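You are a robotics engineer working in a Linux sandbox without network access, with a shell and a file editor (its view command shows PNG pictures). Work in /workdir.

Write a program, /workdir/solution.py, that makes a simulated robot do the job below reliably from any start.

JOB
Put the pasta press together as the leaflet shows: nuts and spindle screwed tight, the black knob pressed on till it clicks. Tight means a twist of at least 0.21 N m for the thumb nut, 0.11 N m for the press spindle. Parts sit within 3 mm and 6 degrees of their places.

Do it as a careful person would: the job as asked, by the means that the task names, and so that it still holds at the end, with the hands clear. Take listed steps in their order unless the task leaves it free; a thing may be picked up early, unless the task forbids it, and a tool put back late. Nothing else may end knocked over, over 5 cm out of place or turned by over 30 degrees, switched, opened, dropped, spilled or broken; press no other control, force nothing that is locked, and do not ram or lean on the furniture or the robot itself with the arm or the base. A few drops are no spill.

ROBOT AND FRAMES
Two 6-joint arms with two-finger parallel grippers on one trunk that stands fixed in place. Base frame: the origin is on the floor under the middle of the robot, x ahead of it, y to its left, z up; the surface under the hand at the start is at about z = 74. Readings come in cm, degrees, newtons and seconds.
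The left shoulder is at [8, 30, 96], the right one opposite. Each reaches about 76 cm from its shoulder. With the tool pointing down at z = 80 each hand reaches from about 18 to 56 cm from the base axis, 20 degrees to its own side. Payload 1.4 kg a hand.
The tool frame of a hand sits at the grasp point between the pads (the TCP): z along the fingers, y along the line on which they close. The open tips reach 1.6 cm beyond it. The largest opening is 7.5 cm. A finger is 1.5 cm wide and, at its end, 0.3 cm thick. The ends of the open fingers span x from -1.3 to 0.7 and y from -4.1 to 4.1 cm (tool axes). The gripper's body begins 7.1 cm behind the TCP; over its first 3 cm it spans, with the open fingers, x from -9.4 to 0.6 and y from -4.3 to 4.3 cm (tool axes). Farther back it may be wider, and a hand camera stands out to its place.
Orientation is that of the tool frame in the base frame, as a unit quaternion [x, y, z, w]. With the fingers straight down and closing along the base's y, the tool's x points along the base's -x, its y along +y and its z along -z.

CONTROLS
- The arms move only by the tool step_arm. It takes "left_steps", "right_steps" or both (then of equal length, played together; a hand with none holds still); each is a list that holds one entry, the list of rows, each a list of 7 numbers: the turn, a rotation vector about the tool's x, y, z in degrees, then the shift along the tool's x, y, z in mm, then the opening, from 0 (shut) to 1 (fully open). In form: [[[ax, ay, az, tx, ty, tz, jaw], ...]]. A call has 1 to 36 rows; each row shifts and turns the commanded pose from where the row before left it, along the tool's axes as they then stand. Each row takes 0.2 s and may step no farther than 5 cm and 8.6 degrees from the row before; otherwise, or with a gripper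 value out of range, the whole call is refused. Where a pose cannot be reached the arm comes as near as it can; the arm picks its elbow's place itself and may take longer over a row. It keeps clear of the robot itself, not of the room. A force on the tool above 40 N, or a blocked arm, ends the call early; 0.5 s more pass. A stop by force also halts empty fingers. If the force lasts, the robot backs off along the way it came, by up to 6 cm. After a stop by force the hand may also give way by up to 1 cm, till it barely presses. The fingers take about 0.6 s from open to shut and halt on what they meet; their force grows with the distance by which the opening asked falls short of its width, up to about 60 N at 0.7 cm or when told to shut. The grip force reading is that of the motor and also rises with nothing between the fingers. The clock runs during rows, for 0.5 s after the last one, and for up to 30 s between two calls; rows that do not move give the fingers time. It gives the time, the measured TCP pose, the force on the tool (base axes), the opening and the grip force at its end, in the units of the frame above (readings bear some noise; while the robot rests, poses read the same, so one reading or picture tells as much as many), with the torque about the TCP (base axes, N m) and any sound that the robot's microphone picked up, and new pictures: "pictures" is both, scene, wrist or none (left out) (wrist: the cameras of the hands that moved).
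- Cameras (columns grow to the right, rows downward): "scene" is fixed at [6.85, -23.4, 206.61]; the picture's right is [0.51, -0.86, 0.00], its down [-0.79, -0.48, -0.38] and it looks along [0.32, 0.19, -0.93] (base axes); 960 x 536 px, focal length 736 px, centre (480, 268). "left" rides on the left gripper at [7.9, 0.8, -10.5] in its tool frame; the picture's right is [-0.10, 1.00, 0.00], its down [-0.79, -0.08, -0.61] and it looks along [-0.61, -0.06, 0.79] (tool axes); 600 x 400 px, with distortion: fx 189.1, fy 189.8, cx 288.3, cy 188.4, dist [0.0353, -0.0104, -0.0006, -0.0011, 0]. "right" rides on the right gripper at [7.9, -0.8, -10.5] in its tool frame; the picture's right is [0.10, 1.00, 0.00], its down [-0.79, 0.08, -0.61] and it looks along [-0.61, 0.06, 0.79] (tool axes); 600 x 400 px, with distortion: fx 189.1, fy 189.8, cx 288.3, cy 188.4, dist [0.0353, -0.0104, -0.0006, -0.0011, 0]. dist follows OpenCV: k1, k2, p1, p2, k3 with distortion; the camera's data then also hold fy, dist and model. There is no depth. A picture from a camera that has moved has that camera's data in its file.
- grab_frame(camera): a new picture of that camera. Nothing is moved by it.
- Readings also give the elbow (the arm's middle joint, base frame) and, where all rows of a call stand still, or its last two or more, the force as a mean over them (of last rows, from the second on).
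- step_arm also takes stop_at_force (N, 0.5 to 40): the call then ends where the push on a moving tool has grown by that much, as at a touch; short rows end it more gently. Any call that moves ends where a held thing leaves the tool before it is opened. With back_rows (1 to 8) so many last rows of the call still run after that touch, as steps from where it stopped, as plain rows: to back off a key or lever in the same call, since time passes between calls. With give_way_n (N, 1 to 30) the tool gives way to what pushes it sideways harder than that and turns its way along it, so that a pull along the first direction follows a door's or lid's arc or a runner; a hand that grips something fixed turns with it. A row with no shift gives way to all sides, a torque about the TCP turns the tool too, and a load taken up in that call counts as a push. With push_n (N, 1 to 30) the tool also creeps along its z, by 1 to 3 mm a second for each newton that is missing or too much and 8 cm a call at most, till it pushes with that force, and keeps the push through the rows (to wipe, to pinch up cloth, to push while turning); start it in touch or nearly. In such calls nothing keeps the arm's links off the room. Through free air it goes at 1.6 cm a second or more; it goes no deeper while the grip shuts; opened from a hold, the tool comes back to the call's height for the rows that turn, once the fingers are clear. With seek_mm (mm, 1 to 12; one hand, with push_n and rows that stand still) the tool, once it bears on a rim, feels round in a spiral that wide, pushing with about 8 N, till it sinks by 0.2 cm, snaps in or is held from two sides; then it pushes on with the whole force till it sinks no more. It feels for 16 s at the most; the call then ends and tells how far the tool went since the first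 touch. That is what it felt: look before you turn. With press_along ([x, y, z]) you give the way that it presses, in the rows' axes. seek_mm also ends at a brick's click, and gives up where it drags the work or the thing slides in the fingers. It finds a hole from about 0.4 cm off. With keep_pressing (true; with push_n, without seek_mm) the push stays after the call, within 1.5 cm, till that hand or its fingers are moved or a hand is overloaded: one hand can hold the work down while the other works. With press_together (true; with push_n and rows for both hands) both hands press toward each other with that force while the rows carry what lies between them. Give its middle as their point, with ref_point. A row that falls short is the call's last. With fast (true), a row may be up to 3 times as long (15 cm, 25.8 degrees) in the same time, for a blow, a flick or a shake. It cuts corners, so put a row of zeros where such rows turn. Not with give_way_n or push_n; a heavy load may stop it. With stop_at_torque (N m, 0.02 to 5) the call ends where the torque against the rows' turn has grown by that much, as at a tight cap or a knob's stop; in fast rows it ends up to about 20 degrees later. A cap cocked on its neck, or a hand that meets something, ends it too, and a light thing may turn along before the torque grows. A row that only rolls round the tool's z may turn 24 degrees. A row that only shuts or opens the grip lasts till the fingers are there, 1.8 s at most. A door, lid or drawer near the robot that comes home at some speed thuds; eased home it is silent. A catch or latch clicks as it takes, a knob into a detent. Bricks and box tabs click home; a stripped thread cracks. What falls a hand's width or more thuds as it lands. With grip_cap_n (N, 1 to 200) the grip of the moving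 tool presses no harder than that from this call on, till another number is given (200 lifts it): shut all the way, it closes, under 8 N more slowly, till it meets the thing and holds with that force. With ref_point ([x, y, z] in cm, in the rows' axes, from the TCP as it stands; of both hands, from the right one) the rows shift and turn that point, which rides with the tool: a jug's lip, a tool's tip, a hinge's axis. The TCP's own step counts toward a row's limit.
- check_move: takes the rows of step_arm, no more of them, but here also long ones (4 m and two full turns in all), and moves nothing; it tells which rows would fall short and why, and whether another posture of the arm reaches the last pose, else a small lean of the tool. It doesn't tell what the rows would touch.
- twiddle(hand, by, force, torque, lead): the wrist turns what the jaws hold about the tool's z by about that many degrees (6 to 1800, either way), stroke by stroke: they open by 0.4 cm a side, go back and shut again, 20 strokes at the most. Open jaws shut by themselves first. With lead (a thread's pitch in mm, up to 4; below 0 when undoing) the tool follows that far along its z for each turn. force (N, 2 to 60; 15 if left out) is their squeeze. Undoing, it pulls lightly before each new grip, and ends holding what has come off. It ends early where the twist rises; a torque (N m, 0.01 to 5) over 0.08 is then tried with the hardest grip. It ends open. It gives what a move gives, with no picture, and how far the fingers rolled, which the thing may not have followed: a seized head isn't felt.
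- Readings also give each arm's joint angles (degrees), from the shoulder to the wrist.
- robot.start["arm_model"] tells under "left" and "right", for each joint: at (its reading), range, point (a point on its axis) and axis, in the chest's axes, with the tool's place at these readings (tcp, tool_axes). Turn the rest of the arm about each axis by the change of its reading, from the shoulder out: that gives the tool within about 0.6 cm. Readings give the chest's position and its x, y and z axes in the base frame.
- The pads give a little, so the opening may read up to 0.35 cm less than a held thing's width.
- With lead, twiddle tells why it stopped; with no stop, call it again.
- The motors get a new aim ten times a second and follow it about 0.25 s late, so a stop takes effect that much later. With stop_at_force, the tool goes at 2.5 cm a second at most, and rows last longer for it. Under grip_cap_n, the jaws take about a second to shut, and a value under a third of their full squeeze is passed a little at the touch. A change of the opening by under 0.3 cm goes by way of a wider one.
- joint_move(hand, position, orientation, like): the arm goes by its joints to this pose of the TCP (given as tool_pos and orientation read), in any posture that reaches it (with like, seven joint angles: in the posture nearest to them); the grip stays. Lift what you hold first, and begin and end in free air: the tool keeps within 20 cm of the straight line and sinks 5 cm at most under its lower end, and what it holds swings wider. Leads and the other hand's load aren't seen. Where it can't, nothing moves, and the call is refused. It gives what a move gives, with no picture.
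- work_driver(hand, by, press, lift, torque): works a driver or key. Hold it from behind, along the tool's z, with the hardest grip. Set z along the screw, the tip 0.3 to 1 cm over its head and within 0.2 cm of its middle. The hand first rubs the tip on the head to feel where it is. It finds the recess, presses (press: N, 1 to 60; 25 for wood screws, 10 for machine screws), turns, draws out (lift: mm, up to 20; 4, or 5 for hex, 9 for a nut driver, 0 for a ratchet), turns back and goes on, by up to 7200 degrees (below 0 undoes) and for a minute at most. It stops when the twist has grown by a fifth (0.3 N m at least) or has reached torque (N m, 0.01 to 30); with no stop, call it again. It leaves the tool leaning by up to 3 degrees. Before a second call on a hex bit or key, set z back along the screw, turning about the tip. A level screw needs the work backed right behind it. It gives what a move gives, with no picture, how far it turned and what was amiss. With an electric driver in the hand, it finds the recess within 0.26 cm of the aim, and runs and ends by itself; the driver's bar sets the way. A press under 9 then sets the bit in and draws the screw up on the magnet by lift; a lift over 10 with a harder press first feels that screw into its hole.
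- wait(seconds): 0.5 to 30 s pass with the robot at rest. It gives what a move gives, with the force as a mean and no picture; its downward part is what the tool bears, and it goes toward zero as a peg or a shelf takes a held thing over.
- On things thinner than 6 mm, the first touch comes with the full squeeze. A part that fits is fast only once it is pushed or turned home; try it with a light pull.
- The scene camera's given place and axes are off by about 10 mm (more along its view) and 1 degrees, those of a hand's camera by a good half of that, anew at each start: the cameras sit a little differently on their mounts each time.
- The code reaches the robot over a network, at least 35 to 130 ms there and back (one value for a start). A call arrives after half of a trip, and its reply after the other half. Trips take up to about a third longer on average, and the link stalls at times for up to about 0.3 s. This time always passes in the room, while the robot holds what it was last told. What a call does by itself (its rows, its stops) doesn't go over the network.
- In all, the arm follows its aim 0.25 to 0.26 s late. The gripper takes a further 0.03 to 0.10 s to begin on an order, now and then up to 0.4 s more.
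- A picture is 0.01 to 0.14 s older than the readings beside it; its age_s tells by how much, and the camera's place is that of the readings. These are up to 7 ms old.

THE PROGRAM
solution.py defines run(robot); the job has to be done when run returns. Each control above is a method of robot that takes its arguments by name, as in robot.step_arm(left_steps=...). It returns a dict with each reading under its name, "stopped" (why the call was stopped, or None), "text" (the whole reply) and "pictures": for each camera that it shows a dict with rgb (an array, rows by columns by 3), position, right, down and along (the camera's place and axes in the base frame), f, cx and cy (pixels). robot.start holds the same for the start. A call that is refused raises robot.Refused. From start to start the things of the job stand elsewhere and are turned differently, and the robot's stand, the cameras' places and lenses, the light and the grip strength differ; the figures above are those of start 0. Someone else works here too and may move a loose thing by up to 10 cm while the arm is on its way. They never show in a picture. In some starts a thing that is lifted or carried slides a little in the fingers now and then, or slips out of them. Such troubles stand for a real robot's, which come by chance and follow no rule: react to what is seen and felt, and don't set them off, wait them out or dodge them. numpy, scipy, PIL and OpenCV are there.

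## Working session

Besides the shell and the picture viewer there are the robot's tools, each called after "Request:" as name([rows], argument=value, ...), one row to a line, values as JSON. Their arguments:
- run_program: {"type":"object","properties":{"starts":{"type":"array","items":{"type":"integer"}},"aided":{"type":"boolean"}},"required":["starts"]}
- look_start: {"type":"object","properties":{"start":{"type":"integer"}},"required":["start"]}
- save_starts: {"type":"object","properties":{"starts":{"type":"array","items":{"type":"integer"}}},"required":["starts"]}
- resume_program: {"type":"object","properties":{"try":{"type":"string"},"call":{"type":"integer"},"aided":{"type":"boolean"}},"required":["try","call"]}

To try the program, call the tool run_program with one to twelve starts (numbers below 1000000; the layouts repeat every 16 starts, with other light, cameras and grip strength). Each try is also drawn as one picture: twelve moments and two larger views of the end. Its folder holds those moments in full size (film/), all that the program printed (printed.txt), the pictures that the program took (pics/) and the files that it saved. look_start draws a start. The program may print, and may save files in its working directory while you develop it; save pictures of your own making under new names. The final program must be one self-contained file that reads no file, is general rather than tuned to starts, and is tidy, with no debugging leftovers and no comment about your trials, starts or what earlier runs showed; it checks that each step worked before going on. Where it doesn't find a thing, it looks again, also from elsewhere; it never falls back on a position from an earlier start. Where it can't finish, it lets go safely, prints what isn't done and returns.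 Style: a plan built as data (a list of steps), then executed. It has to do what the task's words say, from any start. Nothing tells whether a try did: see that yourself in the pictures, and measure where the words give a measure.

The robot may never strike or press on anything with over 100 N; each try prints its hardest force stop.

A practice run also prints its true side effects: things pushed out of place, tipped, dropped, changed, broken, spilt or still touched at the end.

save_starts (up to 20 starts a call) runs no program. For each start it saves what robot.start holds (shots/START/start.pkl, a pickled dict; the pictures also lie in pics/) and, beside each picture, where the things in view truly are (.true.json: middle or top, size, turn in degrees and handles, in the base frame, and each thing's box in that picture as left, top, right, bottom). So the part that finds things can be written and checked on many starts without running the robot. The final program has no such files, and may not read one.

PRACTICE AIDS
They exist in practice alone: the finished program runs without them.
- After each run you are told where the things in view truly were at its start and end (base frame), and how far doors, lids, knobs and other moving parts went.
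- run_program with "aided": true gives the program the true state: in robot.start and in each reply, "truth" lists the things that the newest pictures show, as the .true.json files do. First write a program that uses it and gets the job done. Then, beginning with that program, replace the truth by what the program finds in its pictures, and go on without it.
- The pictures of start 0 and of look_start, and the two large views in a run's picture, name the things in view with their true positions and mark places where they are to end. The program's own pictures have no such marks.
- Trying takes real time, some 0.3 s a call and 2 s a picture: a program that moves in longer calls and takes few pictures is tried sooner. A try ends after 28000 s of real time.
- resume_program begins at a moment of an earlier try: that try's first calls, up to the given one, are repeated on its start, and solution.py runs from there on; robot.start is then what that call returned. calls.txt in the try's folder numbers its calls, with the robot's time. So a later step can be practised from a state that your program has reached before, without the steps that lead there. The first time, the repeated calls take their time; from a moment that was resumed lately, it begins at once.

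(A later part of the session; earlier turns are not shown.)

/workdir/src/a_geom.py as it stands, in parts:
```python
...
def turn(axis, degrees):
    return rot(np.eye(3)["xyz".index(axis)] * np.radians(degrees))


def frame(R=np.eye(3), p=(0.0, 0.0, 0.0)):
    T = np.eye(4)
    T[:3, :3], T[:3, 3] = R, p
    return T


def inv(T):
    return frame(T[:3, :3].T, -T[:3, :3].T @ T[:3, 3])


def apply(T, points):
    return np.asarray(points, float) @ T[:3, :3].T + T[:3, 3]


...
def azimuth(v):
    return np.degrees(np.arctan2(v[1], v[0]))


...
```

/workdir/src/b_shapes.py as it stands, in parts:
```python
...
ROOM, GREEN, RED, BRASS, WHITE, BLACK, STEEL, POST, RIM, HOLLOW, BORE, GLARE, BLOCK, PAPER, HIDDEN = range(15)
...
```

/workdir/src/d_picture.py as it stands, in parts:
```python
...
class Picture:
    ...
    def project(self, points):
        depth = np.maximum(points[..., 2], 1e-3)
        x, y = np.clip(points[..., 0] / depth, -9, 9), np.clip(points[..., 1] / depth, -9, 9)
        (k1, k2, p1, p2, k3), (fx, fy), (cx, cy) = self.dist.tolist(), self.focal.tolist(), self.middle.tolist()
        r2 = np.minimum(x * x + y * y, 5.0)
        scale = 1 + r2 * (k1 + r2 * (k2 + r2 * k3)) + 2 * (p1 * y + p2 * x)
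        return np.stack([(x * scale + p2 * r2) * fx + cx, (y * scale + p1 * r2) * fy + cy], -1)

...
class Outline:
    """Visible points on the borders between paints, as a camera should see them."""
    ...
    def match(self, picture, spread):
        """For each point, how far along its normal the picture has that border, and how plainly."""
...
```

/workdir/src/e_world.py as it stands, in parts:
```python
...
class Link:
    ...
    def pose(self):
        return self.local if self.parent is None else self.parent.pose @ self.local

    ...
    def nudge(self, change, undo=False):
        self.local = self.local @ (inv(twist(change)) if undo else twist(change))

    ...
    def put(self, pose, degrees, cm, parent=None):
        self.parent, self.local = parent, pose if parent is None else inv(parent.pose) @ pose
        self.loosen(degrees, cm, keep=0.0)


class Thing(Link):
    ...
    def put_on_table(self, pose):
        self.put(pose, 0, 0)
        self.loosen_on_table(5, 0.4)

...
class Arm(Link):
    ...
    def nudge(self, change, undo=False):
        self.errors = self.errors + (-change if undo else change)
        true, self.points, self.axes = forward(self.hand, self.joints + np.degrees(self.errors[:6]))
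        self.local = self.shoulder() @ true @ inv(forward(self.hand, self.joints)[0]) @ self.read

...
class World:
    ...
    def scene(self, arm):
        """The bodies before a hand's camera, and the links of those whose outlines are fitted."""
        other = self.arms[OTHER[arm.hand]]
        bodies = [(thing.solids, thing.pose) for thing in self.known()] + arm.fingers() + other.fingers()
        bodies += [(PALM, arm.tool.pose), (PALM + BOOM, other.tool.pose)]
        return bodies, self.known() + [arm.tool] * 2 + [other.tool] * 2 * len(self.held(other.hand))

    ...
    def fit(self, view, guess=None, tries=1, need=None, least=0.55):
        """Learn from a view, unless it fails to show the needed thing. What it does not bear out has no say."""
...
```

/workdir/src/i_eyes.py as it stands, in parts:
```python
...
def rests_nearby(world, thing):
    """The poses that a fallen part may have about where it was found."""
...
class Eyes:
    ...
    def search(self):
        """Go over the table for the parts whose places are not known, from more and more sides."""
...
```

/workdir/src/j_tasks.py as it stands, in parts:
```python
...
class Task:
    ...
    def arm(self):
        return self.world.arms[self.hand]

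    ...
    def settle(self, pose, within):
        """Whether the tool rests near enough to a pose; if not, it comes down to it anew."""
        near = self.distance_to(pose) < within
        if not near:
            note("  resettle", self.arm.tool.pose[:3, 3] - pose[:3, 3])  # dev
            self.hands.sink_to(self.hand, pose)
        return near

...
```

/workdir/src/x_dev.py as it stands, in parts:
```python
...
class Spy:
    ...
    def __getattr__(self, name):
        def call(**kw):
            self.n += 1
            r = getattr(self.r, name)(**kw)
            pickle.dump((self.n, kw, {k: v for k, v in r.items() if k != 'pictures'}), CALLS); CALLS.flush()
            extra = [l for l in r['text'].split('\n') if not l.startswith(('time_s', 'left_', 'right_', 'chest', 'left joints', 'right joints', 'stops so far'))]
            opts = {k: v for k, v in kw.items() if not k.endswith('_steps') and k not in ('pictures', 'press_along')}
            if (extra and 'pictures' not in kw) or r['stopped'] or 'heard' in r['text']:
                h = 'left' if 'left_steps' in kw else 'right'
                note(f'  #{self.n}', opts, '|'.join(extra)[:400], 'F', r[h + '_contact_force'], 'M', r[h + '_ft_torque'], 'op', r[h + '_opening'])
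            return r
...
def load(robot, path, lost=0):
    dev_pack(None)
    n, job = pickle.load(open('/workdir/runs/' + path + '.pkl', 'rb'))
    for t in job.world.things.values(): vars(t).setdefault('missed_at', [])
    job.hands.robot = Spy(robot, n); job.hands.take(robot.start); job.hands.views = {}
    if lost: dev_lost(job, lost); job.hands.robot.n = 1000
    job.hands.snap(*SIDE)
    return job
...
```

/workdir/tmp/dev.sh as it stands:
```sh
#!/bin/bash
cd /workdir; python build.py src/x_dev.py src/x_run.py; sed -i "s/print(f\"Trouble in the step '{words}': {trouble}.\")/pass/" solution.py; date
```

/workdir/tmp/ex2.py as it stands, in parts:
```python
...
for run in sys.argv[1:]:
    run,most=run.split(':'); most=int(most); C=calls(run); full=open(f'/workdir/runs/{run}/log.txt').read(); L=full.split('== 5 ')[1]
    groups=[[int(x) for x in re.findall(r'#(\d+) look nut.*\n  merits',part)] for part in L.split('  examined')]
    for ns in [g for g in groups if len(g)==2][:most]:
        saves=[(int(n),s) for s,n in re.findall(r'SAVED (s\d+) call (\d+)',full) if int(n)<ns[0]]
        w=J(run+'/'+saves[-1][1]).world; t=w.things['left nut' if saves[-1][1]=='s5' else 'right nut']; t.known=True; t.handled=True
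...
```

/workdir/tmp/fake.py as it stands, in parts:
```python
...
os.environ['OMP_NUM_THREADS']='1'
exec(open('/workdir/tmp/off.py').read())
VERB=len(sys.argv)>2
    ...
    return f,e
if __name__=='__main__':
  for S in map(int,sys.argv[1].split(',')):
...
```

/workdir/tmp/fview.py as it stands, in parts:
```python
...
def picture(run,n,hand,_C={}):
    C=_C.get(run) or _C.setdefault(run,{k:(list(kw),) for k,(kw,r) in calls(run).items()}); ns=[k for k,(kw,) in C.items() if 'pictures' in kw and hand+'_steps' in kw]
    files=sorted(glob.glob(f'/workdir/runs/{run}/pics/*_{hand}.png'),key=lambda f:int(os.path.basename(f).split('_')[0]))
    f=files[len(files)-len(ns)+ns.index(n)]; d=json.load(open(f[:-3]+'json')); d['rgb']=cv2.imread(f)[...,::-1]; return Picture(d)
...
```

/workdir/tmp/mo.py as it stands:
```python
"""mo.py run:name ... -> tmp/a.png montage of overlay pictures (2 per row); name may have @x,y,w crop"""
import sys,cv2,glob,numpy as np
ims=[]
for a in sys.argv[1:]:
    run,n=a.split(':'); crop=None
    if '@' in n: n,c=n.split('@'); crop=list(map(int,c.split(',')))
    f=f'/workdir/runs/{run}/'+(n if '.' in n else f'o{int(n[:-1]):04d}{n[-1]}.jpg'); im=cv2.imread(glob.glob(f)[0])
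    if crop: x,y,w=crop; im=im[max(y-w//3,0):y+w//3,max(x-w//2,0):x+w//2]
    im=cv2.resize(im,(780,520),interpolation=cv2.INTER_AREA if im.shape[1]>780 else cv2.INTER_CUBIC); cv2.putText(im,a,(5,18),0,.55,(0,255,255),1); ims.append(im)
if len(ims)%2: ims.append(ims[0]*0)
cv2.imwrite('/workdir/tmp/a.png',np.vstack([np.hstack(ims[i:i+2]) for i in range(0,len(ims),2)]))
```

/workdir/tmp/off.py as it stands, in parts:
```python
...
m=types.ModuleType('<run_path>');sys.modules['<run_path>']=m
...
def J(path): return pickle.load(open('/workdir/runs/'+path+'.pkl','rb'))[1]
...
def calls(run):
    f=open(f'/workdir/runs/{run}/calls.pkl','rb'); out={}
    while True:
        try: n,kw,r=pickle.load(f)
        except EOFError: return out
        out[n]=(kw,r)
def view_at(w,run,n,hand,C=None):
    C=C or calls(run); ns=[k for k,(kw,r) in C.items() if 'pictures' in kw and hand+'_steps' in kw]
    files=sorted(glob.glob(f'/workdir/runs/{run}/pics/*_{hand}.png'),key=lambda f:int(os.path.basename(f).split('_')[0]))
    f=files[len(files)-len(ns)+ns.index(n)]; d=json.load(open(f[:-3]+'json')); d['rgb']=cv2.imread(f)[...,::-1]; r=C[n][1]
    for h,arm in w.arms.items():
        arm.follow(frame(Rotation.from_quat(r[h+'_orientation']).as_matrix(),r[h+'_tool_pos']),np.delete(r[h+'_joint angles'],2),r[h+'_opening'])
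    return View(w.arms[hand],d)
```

```bash
cd /workdir; cat > tmp/exl.py <<'E'
import glob,re,numpy as np,sys
for f in sorted(glob.glob('runs/%s/log.txt'%sys.argv[1])):
    L=open(f).read().split('\n'); out=[]
    for i,l in enumerate(L):
        if l.startswith('  examined'):
            v=[np.array(x.split(),float) for x in re.findall(r'\[([^\]]*)\]',l)]; s=re.findall(r'int64\((\d+)\)',l)
            t=L[i+1]; kind=t.split()[2]; n=t.split()[0]; tt=t.split('true')[-1].split(']')[-1].split()
            nxt=next((x for x in L[i+1:] if x.startswith(('TROUBLE','SAVED'))),'')
            nxt='ok' if 'SAVED' in nxt or 'turned first' in nxt or 'harness' in nxt or 'slipped' in nxt else nxt[-18:]
            out.append(f"{n} {kind} {l.split()[1][0]} {np.degrees(np.arccos(v[1][2])):.0f}/{tt[0] if tt else '?'} {int(s[0])/max(int(s[1]),1) if s else 0:.2f} {nxt}")
    if out: print(f.split('/')[1],' | '.join(out))
E
python tmp/exl.py '03[5-9]*'
```

```text
035_start66 #1017 nut T 156/151 0.76  seen where it was | #1037 nut T 156/151 0.80 ok | #1064 nut T 90/90 0.89 ok | #1092 nut T 180/180 1.00 ok | #1118 nut T 90/90 0.85 ok
036_start1 #174 nut F 156/0 0.42 s nowhere in sight | #189 nut F 156/0 0.49 s nowhere in sight | #219 nut T 50/0 0.69 d has no clear way | #254 nut T 24/0 0.54  seen where it was | #273 nut T 50/0 0.67  seen where it was | #294 nut F 156/0 0.40 s nowhere in sight | #309 nut T 110/0 0.52  seen where it was | #329 nut T 50/0 0.68  seen where it was | #364 nut F 156/0 0.45 s nowhere in sight | #394 nut T 24/0 0.62  take the left nut | #409 nut T 24/0 0.59  seen where it was | #428 nut F 156/0 0.40 s nowhere in sight | #458 nut T 156/0 1.00 ok | #479 nut F 90/0 0.49 ok | #494 nut T 0/0 0.96  seen where it was | #568 nut T 0/0 0.84 ok | #614 nut T 180/0 0.95  seen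 where it was | #668 nut T 90/90 0.80 ok
036_start10 #176 nut T 0/0 0.96 ok | #208 nut T 50/0 0.69 wn to the left nut | #247 nut F 156/0 0.44 s nowhere in sight | #262 nut T 110/0 0.52  take the left nut | #277 nut T 110/0 0.53  take the left nut | #292 nut T 50/0 0.67  seen where it was | #312 nut T 156/0 0.58  seen where it was | #330 nut F 156/0 0.47 s nowhere in sight | #345 nut T 50/0 0.62  seen where it was | #365 nut T 50/0 0.62 wn to the left nut | #414 nut F 90/90 0.43 s nowhere in sight | #429 nut T 90/90 0.77 ok
036_start13 #218 nut T 0/0 0.93 ok | #250 nut T 0/0 0.86 ok | #282 nut T 24/30 0.80 ok | #315 nut T 90/90 0.95 ok | #341 nut T 90/90 0.81 ok | #527 nut T 0/0 0.94 ok | #558 nut T 0/0 0.92 ok | #591 nut T 180/180 0.98 ok | #616 nut T 90/90 0.69 ok
036_start14 #175 nut T 90/90 0.92  seen where it was | #213 nut T 90/90 0.88 ok | #245 nut T 90/90 0.83 ok | #277 nut T 0/0 0.99 ok | #477 nut T 180/180 0.97 ok | #499 nut T 90/90 0.77 ok | #532 nut T 0/0 0.93 ok | #562 nut T 0/0 0.95 ok
036_start4 #75 barrel T 0/0 0.65 ok | #208 nut T 0/0 0.94 ok | #292 nut T 90/90 0.70 ok | #318 nut T 0/0 0.95 ok | #583 nut F 110/180 0.47 s nowhere in sight | #612 nut T 110/180 0.65 take the right nut | #641 nut T 180/180 0.62  seen where it was | #750 nut T 130/180 0.79 w the measured one | #835 nut T 130/180 0.51 take the right nut | #914 nut T 130/180 0.79  seen where it was | #959 nut T 110/180 0.65  seen where it was | #979 nut T 50/180 0.60 n to the right nut
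036_start7 #182 nut T 110/0 0.53  take the left nut | #251 nut F 110/0 0.47 s nowhere in sight | #280 nut T 90/0 0.63  take the left nut | #310 nut T 50/0 0.72  seen where it was | #343 nut T 50/0 0.93  seen where it was | #347 nut T 50/0 1.00  seen where it was | #367 nut F 110/0 0.07 s nowhere in sight | #396 nut T 50/0 1.00  seen where it was | #416 nut T 50/0 0.89 wn to the left nut | #450 nut T 50/0 1.00 wn to the left nut | #482 nut T 50/0 1.00 wn to the left nut
037_start4 #1018 nut T 180/180 0.96 ok | #1045 nut T 89/90 0.87 ok
038_start10 #1016 nut T 0/0 0.90 ok
039_start0 #40 die T 0/180 0.81 ok
039_start11 #104 barrel T 0/? 0.62 ok
039_start12 #221 spindle T 90/? 0.56  seen where it was
039_start17 #84 barrel T 0/0 0.67 ok | #111 barrel T 90/90 0.87 ok | #502 knob T 0/0 1.00 ok
039_start2 #212 spindle T 90/90 0.66  seen where it was
039_start20 #179 spindle T 90/90 0.61 ok | #200 spindle T 90/90 0.72 ok
039_start6 #108 piston T 114/116 0.85 ok | #129 piston T 90/90 0.82 ok | #267 spindle T 90/90 0.71 ok | #292 spindle T 90/90 0.75 ok | #356 spindle T 50/19 0.67 o take the spindle | #379 spindle T 90/90 0.61 ok
039_start8 #74 barrel T 70/90 0.60  seen where it was | #89 barrel T 130/90 0.66  seen where it was | #105 barrel T 110/90 0.64 place to look from
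039_start9 #103 piston T 0/0 0.86 ok
```

```bash
cd /workdir; python tmp/exl.py '03[0-4]*' | cut -c1-900; grep -n "support" src/*.py | grep -v "^src/x_\|^src/e_world" | cut -c1-170; python tmp/mo.py 039_start0:40l@600,560,500 039_start0:16l@600,560,500; ls runs/039_start0/*.jpg | head -12
```

```text
src/f_find.py:136:                thing.debug = (round(float(score), 2), [round(float(s), 2) for s, p in found if p is not pose][:2], view.support[thing])  # dev
src/f_find.py:157:    supports = [view.support for view in views]
src/f_find.py:158:    thing.known = agreement(thing, *supports) > 0.5 or max(agreement(thing, support) for support in supports) > 0.65
src/f_find.py:163:    share, cov = agreement(thing, view.support), world.cov.copy()
src/f_find.py:168:        note("  SLID", round(float(share), 2), round(float(agreement(thing, view.support)), 2))  # dev
src/i_eyes.py:116:        note("  examined", thing.known, thing.pose[:3, 3], thing.pose[:3, 2], views[0].support[thing])  # dev
src/i_eyes.py:139:                share = agreement(other, view.support)
src/j_tasks.py:486:        if agreement(self.thing, *(view.support for view in self.look())) < 0.4:
runs/039_start0/o0013l.jpg
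runs/039_start0/o0015l.jpg
runs/039_start0/o0017l.jpg
runs/039_start0/o0019l.jpg
runs/039_start0/o0022l.jpg
runs/039_start0/o0031l.jpg
runs/039_start0/o0031r.jpg
runs/039_start0/o0034l.jpg
runs/039_start0/o0034r.jpg
runs/039_start0/o0037l.jpg
runs/039_start0/o0037r.jpg
runs/039_start0/o0040l.jpgTraceback (most recent call last):
  File "/workdir/tmp/exl.py", line 6, in <module>
    v=[np.array(x.split(),float) for x in re.findall(r'\[([^\]]*)\]',l)]; s=re.findall(r'int64\((\d+)\)',l)
       ~~~~~~~~^^^^^^^^^^^^^^^^^
ValueError: could not convert string to float: '0.27,'
Traceback (most recent call last):
  File "/workdir/tmp/mo.py", line 7, in <module>
    f=f'/workdir/runs/{run}/'+(n if '.' in n else f'o{int(n[:-1]):04d}{n[-1]}.jpg'); im=cv2.imread(glob.glob(f)[0])
                                                                                                   ~~~~~~~~~~~~^^^
IndexError: list index out of range
```

View /workdir/tmp/a.png

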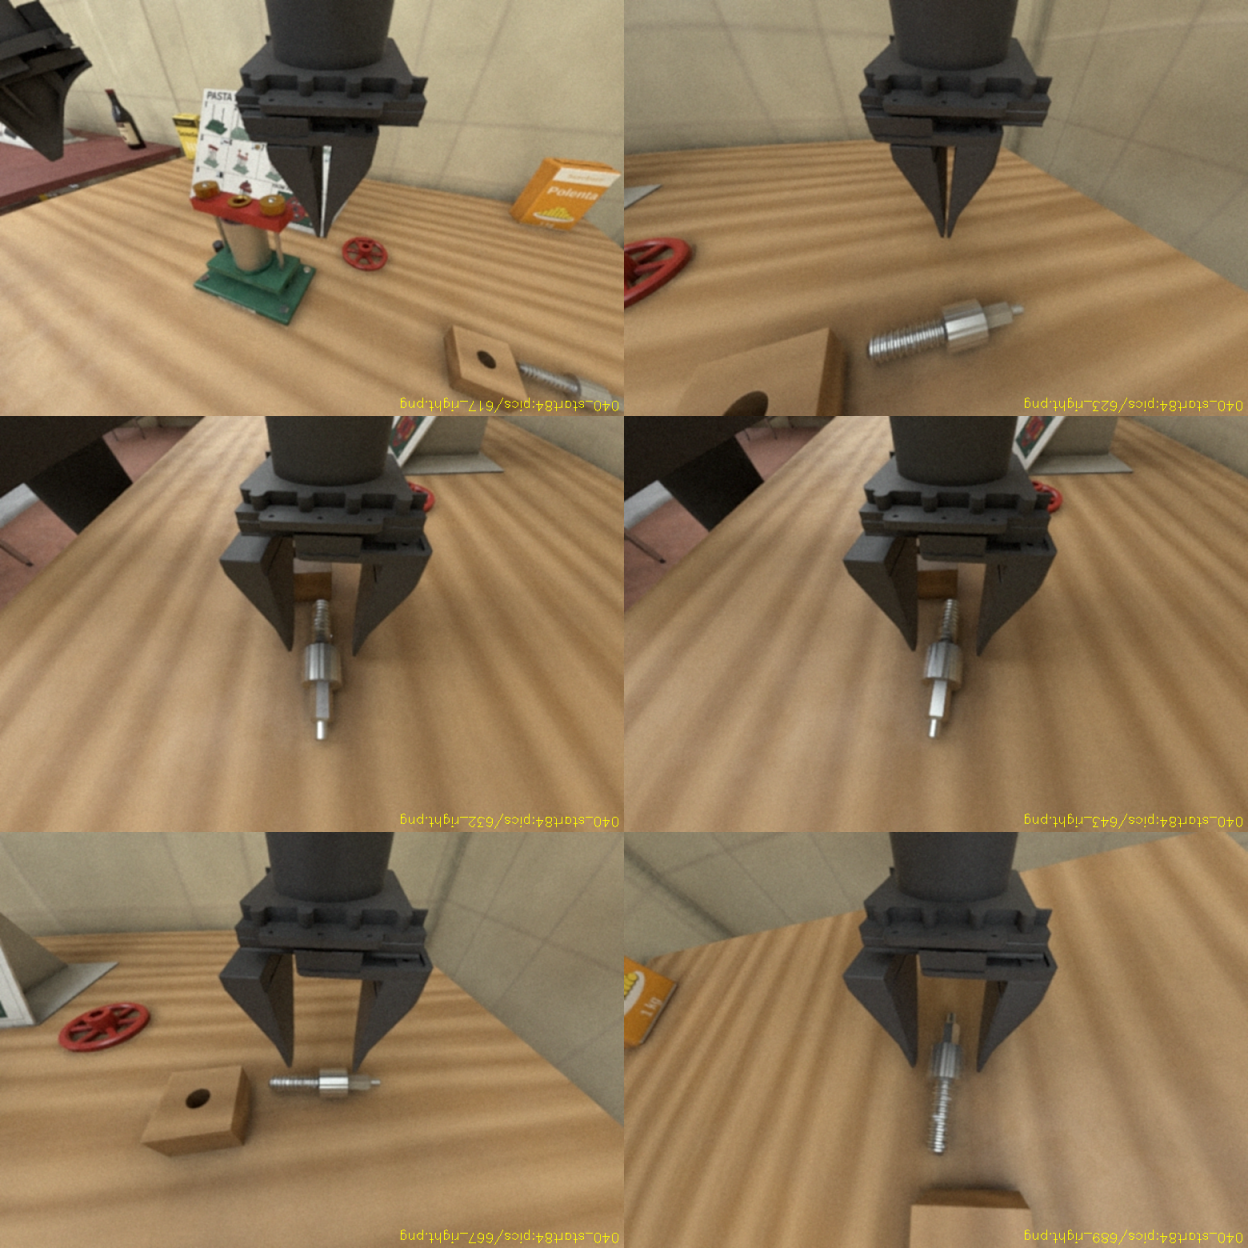

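```bash
cd /workdir; python tmp/mo.py 039_start0:40l@600,600,500 039_start0:15l@600,560,500 039_start6:267r@600,560,600 039_start20:179r@600,560,600; sed -i "s/x.split(),float/x.replace(',',' ').split(),float/" tmp/exl.py; python tmp/exl.py '03[1-4]*' | cut -c1-700
```

```text
031_start1 #75 barrel F 90/90 0.92 s nowhere in sight | #121 barrel F 90/90 1.00 s nowhere in sight | #134 barrel F 90/90 0.77 s nowhere in sight | #147 barrel F 90/90 0.64 s nowhere in sight
031_start12 #71 barrel F 90/90 0.92 s nowhere in sight | #84 barrel F 90/90 0.87 s nowhere in sight | #97 barrel F 0/90 0.66 s nowhere in sight | #110 barrel F 0/90 0.72 s nowhere in sight | #123 barrel F 90/90 0.96 s nowhere in sight | #136 barrel F 90/90 0.65 s nowhere in sight | #149 barrel F 90/90 0.96 s nowhere in sight | #162 barrel F 90/90 0.75 s nowhere in sight
031_start2 #105 barrel F 90/90 1.00 s nowhere in sight | #118 barrel F 90/90 0.71 s nowhere in sight | #131 barrel F 90/90 0.69 s nowhere in sight | #155 barrel F 90/90 0.74 s nowhere in sight
031_start3 #75 barrel T 90/90 0.98 ok | #137 piston T 114/116 0.76 ok | #242 nut T 90/90 0.79 ok
032_start1 #78 barrel T 90/90 0.96 ok | #141 piston T 114/116 0.75 ok | #248 nut T 90/90 0.89 ok | #786 spindle T 90/90 0.77  seen where it was | #802 spindle T 90/90 0.69 e was out of reach
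032_start12 #87 barrel T 90/90 0.92 ok | #152 piston T 114/116 0.69 ks on its way down | #444 nut F 90/90 0.93 s nowhere in sight | #457 nut F 90/90 0.83 s nowhere in sight | #470 nut F 90/90 0.92 s nowhere in sight | #483 nut F 90/90 0.83 s nowhere in sight | #496 nut F 90/90 0.88 s nowhere in sight | #509 nut F 90/90 0.96 s nowhere in sight | #522 nut F 90/90 0.89 s nowhere in sight | #537 nut T 91/90 0.63 ok | #729 nut T 90/90 0.59 ssed the right nut | #763 nut T 0/0 0.94 ok | #1098 spindle F 90/90 0.70 s nowhere in sight | #1111 spindle F 90/90 0.61 s nowhere in sight | #1124 spindle F 90/90 0.76 s nowhere in sight | #1137 spindle F 90/90 0.86 s nowhere in sight | #1150 spindle F 90/90 0
032_start2 #78 barrel T 90/90 0.98 ok | #148 piston T 114/116 0.78 w the measured one
032_start5 #78 barrel T 90/90 0.96 ok | #142 piston T 114/116 0.77 ok | #638 spindle T 90/90 0.78 ok | #661 spindle T 90/90 0.75 ok | #897 knob T 11/88 0.65 nob does not go in
034_start66 #169 nut F 90/151 0.49 s nowhere in sight | #182 nut F 90/151 0.49 s nowhere in sight | #195 nut F 180/151 0.49 s nowhere in sight | #208 nut F 90/151 0.48 s nowhere in sight | #223 nut F 90/151 0.04 s nowhere in sight | #238 nut F 90/151 0.08 s nowhere in sight | #251 nut F 90/151 0.47 s nowhere in sight | #266 nut F 90/151 0.05 s nowhere in sight | #279 nut F 90/151 0.48 s nowhere in sight
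```

View /workdir/tmp/a.png

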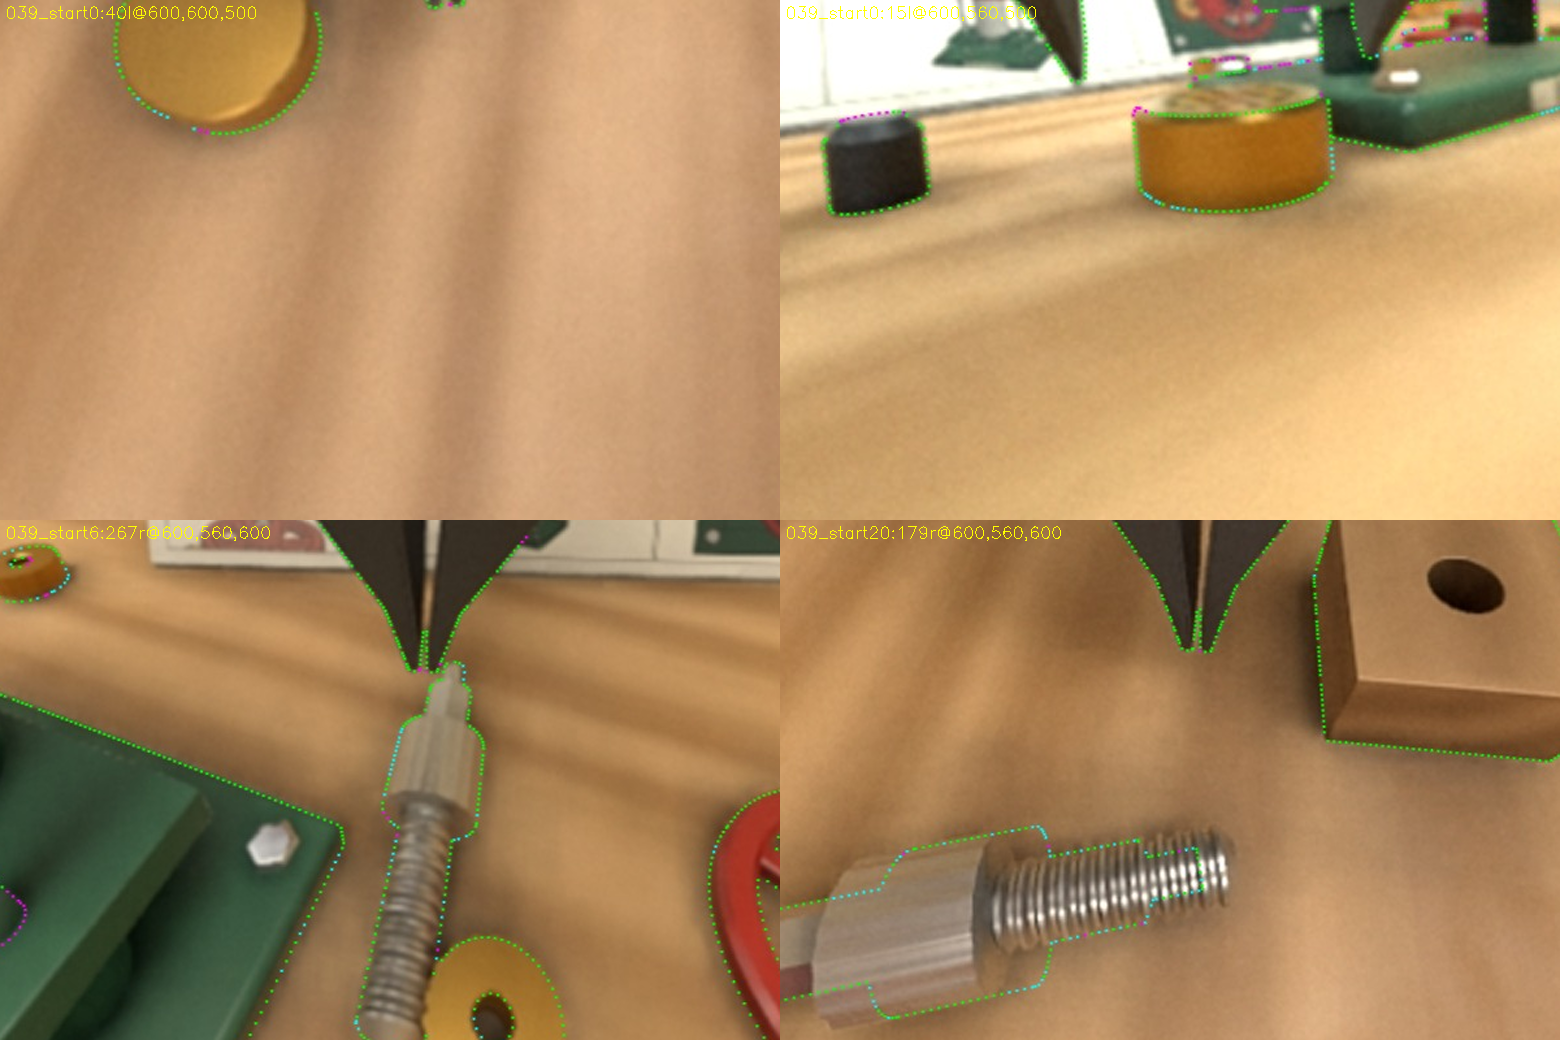

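```bash
cd /workdir; cat src/b_shapes.py | head -30; tmp/dev.sh; cat > tmp/dietop.py <<'E'
exec(open('/workdir/tmp/off.py').read())
import re
ims=[]
for run,ns in [('039_start0',[13,31,34,37,40])]+[(f'039_start{s}',[7,11,13]) for s in (2,3,5,6,8,9,11,12,15)]:
    C=calls(run); w=J(run+'/s1').world; t=w.things['die']
    for n in ns:
        n=min((k for k,(kw,r) in C.items() if 'pictures' in kw and 'left_steps' in kw),key=lambda k:abs(k-n))
        if n>=31: t.put(frame(p=(-10.67,15.53,0)),0,0)
        v=view_at(w,run,n,'left',C); p=apply(inv(v.camera),apply(t.pose,(0,0,1))); u=v.picture.project(p); r=int(4*190/p[2])
        im=cv2.getRectSubPix(np.clip(v.picture.rgb,0,255).astype(np.uint8),(2*r,2*r),tuple(map(float,u)))
        ims.append(cv2.resize(im,(180,180),interpolation=cv2.INTER_CUBIC)[::-1,::-1,::-1])
cv2.imwrite('a.png',np.vstack([np.hstack(ims[i:i+8]) for i in range(0,32,8)]))
E
OMP_NUM_THREADS=1 python tmp/dietop.py
```

```text
from a_geom import *  # build:drop
from scipy.spatial import ConvexHull

ROOM, GREEN, RED, BRASS, WHITE, BLACK, STEEL, POST, RIM, HOLLOW, BORE, GLARE, BLOCK, PAPER, HIDDEN = range(15)
GRAZING = 0.2  # Brass mirrors the room where the sine of the angle of sight is below this.


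class Lathe:
    """A solid of revolution. Its profile of (radius, height) runs up the outside."""

    def __init__(self, profile, paint, at=(0.0, 0.0)):
        self.profile = np.array(profile, float)
        self.paint = np.broadcast_to(paint, len(profile) - 1)
        self.at = np.array([at[0], at[1], 0.0])
        low, high = self.profile[:, 1].min(), self.profile[:, 1].max()
        self.centre = self.at + UP * (low + high) / 2
        self.radius = np.hypot(self.profile[:, 0].max(), (high - low) / 2)

    def faces(self):
        return zip(self.profile[:-1], self.profile[1:], self.paint)

    def hit(self, eye, rays):
        """Distance along each ray to the solid, and the paint that is met."""
        o = eye - self.at
        best, paint = np.full(len(rays), np.inf), np.zeros(len(rays), int)
        with np.errstate(all="ignore"):
            for (r0, z0), (r1, z1), colour in self.faces():
                if z0 == z1:
                    t = (z0 - o[2]) / rays[:, 2]
                    r = np.hypot(o[0] + t * rays[:, 0], o[1] + t * rays[:, 1])
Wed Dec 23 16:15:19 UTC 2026
```

View /workdir/tmp/a.png

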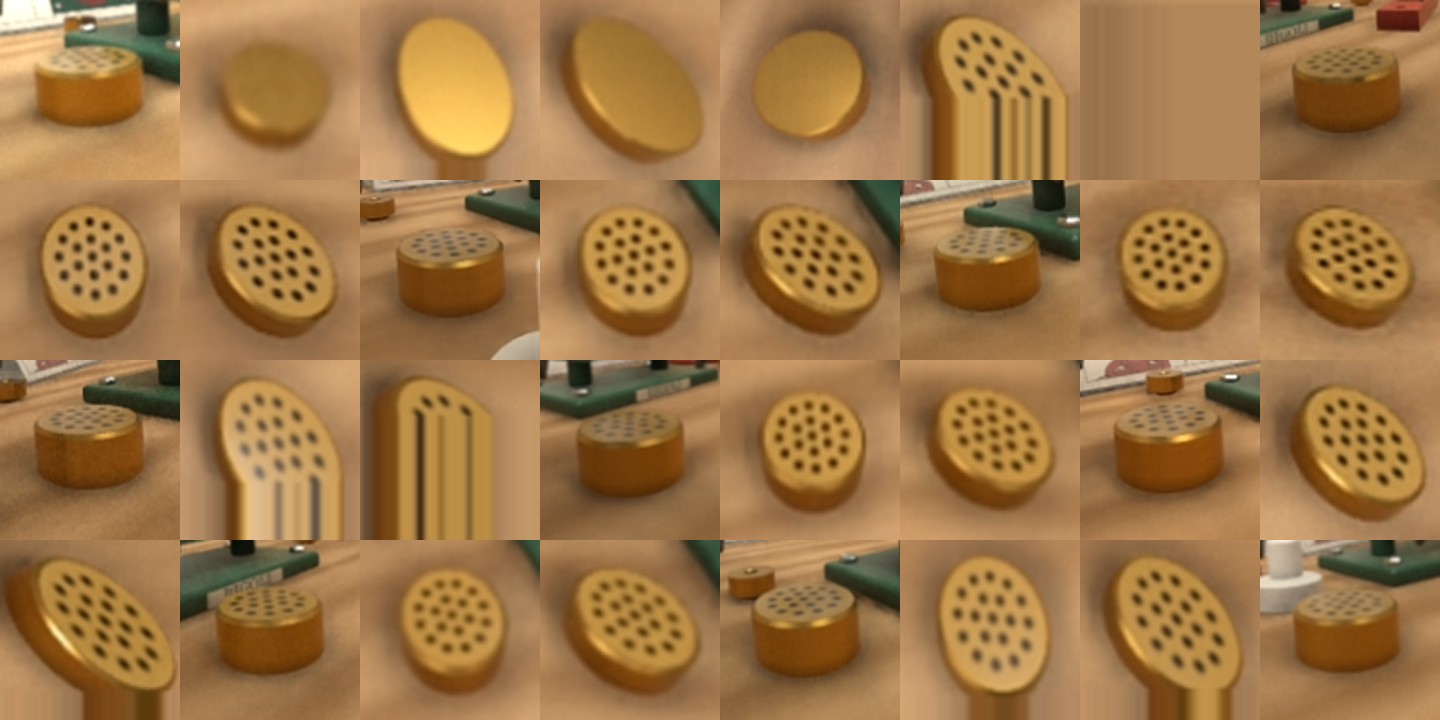

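```bash
cd /workdir; cat > tmp/bench.py <<'E'
exec(open('/workdir/tmp/off.py').read())
import re
m.note=lambda *a:None
EV=[('032_start1',786),('032_start1',802),('032_start5',638),('032_start5',661),('039_start2',212),('039_start20',179),('039_start20',200),('039_start6',267),('039_start6',292),('039_start6',379),
('036_start4',75),('039_start17',84),('039_start17',111),('039_start8',74),('039_start8',89),('039_start8',105)]
def event(run,n):
    C=calls(run); full=open(f'/workdir/runs/{run}/log.txt').read()
    saves=[s for s,k in re.findall(r'SAVED (s\d+) call (\d+)',full) if int(k)<n]
    w=J(run+'/'+saves[-1]).world
    l=re.search(rf'#{n} look (\w+) \[([^\]]*)\] \[([^\]]*)\]',full); kind=l[1]; p=np.array(l[2].split(),float); a=np.radians(np.array(l[3].split(),float))
    t=w.things[kind]; t.handled=True; t.known=False; t.missed_at=[]
    tilt=90 if np.linalg.norm(a)>.5 else 0
    t.put(frame(turn('z',azimuth(a))@turn('y',tilt),p),0,0)
    h='left' if 'left_steps' in C[n][0] else 'right'
    for k in [k for k,(kw,r) in C.items() if 'pictures' in kw and h+'_steps' in kw and n-10<k<=n]:
        v=view_at(w,run,k,h,C); w.fit(v)
    t.known=True
    return w,t,v
def stats(w,v,t):
    ch,_,sup=w.settle(v,np.zeros(len(w.cov)),()); w.nudge(ch); P=t.pose.copy()
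    b,l=w.scene(v.arm); o=Outline(v.picture,v.arm.camera.pose,b,[l.index(t)]); w.nudge(ch,undo=True)
    if len(o.body)<5: return None
    off,q=o.match(v.picture,np.full(len(o.body),1.0))
    return dict(P=P,sup=sup[t],off=off,q=q,pix=o.pixel,nrm=o.normal)
if __name__=='__main__':
  for run,n in EV[int(sys.argv[1])::2]:
    w,t,v=event(run,n); poses=rests_nearby(w,t); t0=time.time()
    if t.kind=='spindle': poses+=[P@frame(p=(0,0,d)) for P in poses if abs(P[:3,2]@t.pose[:3,2])>.99 for d in (-1.4,1.4)]
    R=[]
    for P in poses: t.put_on_table(P); R.append(stats(w,v,t))
    pickle.dump(([r for r in R if r],v.picture.rgb,v.picture.score[ROOM],v.picture.grey),open(f'b_{run}_{n}.pkl','wb')); print(run,n,len(poses),round(time.time()-t0),flush=True)
E
export OMP_NUM_THREADS=1; python tmp/bench.py 0 & python tmp/bench.py 1; wait
cat > tmp/bench2.py <<'E'
import glob,pickle,cv2,numpy as np
def samp(im,p): return cv2.remap(im,np.float32(p)[None],None,cv2.INTER_LINEAR,borderMode=cv2.BORDER_REPLICATE)[0]
ims=[]
for f in sorted(glob.glob('tmp/b_*.pkl')):
    R,rgb,room,grey=pickle.load(open(f,'rb'))
    def m1(r): return r['sup'][0]/max(r['sup'][1],18)
    def m2(r): return (r['q']*(abs(r['off'])<1.2)).sum()/max(len(r['q']),18)
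    def m3(r):
        p,n=r['pix'],r['nrm']*1.6; j=abs(samp(rgb,p+n)-samp(rgb,p-n)).sum(1); t=n[:,::-1]*[1,-1]; k=abs(samp(rgb,p+t)-samp(rgb,p-t)).sum(1)
        return (np.maximum(j-k,0)/(j+25)*(0.3+0.7*samp(room,p+2*n))).mean()
    im=cv2.resize(np.clip(rgb,0,255).astype(np.uint8)[...,::-1],None,fx=2,fy=2); out=[]
    for mm,c in ((m1,(0,0,255)),(m2,(255,0,0)),(m3,(0,255,0))):
        s=np.array([mm(r) for r in R]); b=R[s.argmax()]; other=max(x for x,r in zip(s,R) if (abs if 'start8' in f or 'start17' in f or '036' in f else float)(r['P'][:3,2]@b['P'][:3,2])<.95)
        out.append(f"{b['P'][:3,2].round(1)} {s.max():.2f}/{other:.2f}")
        for p in b['pix']: cv2.circle(im,tuple(int(x) for x in p*2),1+(c[1]==0)+(c[2]>0),c,-1)
    print(f[6:-4],*out,sep=' | ')
    c=b['pix'].mean(0)*2; ims.append(cv2.getRectSubPix(im,(390,330),tuple(map(float,c)))[::-1,::-1])
cv2.imwrite('tmp/a.png',np.vstack([np.hstack(ims[i:i+4]) for i in range(0,16,4)]))
E
python tmp/bench2.py
```

```text
032_start1 802 23 12
032_start1 786 23 14
032_start5 661 23 8
032_start5 638 23 8
039_start20 179 23 8
039_start2 212 23 13
039_start20 200 23 8
039_start6 292 23 10
036_start4 75 19 7
039_start17 111 19 7
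039_start6 267 112 62
039_start6 379 23 5
039_start8 89 107 32
039_start17 84 19 5
039_start8 74 107 26
039_start8 105 107 26
032_start1_786 | [-1.   0.1  0. ] 0.76/0.68 | [-1.   0.1  0. ] 0.25/0.21 | [-1.   0.1  0. ] 0.36/0.27
032_start1_802 | [-1.  0.  0.] 0.68/0.56 | [-1.  0.  0.] 0.23/0.21 | [-1.  0.  0.] 0.39/0.32
032_start5_638 | [-0.9  0.4  0. ] 0.76/0.57 | [-0.9  0.4  0. ] 0.24/0.18 | [-0.9  0.4  0. ] 0.37/0.27
032_start5_661 | [ 0.4 -0.9  0. ] 0.60/0.49 | [ 0.3 -0.9  0. ] 0.20/0.17 | [ 0.4 -0.9  0. ] 0.25/0.24
036_start4_75 | [0. 0. 1.] 0.65/0.55 | [0. 0. 1.] 0.25/0.17 | [0. 0. 1.] 0.40/0.16
039_start17_111 | [ 1.  -0.2  0. ] 0.85/0.42 | [ 1.  -0.2  0. ] 0.29/0.13 | [ 1.  -0.2  0. ] 0.43/0.15
039_start17_84 | [0. 0. 1.] 0.68/0.52 | [0. 0. 1.] 0.25/0.17 | [0. 0. 1.] 0.36/0.16
039_start20_179 | [-1.  -0.2  0. ] 0.68/0.60 | [-1.  -0.2  0. ] 0.20/0.16 | [1.  0.3 0. ] 0.27/0.22
039_start20_200 | [-0.4  0.9  0. ] 0.77/0.62 | [-0.4  0.9  0. ] 0.28/0.22 | [-0.4  0.9  0. ] 0.37/0.31
039_start2_212 | [ 1.  -0.2  0. ] 0.68/0.64 | [ 1.  -0.2  0. ] 0.21/0.19 | [ 1.  -0.2  0. ] 0.30/0.23
039_start6_267 | [1.  0.2 0. ] 0.73/0.63 | [1.  0.2 0. ] 0.25/0.21 | [1.  0.2 0. ] 0.39/0.30
039_start6_292 | [-0.  1.  0.] 0.77/0.64 | [-0.  1.  0.] 0.25/0.22 | [-0.  1.  0.] 0.40/0.39
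039_start6_379 | [-0.5 -0.8  0. ] 0.59/0.56 | [-0.6 -0.8  0. ] 0.19/0.16 | [0.5 0.9 0. ] 0.26/0.23
039_start8_105 | [-0.6  0.5 -0.6] 0.64/0.60 | [ 0.6 -0.5  0.6] 0.21/0.20 | [ 0.9 -0.4 -0.3] 0.34/0.34
039_start8_74 | [ 0.8 -0.5  0.3] 0.61/0.60 | [ 0.8 -0.5  0.3] 0.20/0.19 | [ 0.9 -0.4 -0.3] 0.31/0.29
039_start8_89 | [-0.8  0.5 -0.3] 0.63/0.63 | [ 0.6 -0.5  0.6] 0.20/0.20 | [ 0.9 -0.4 -0.3] 0.31/0.31
```

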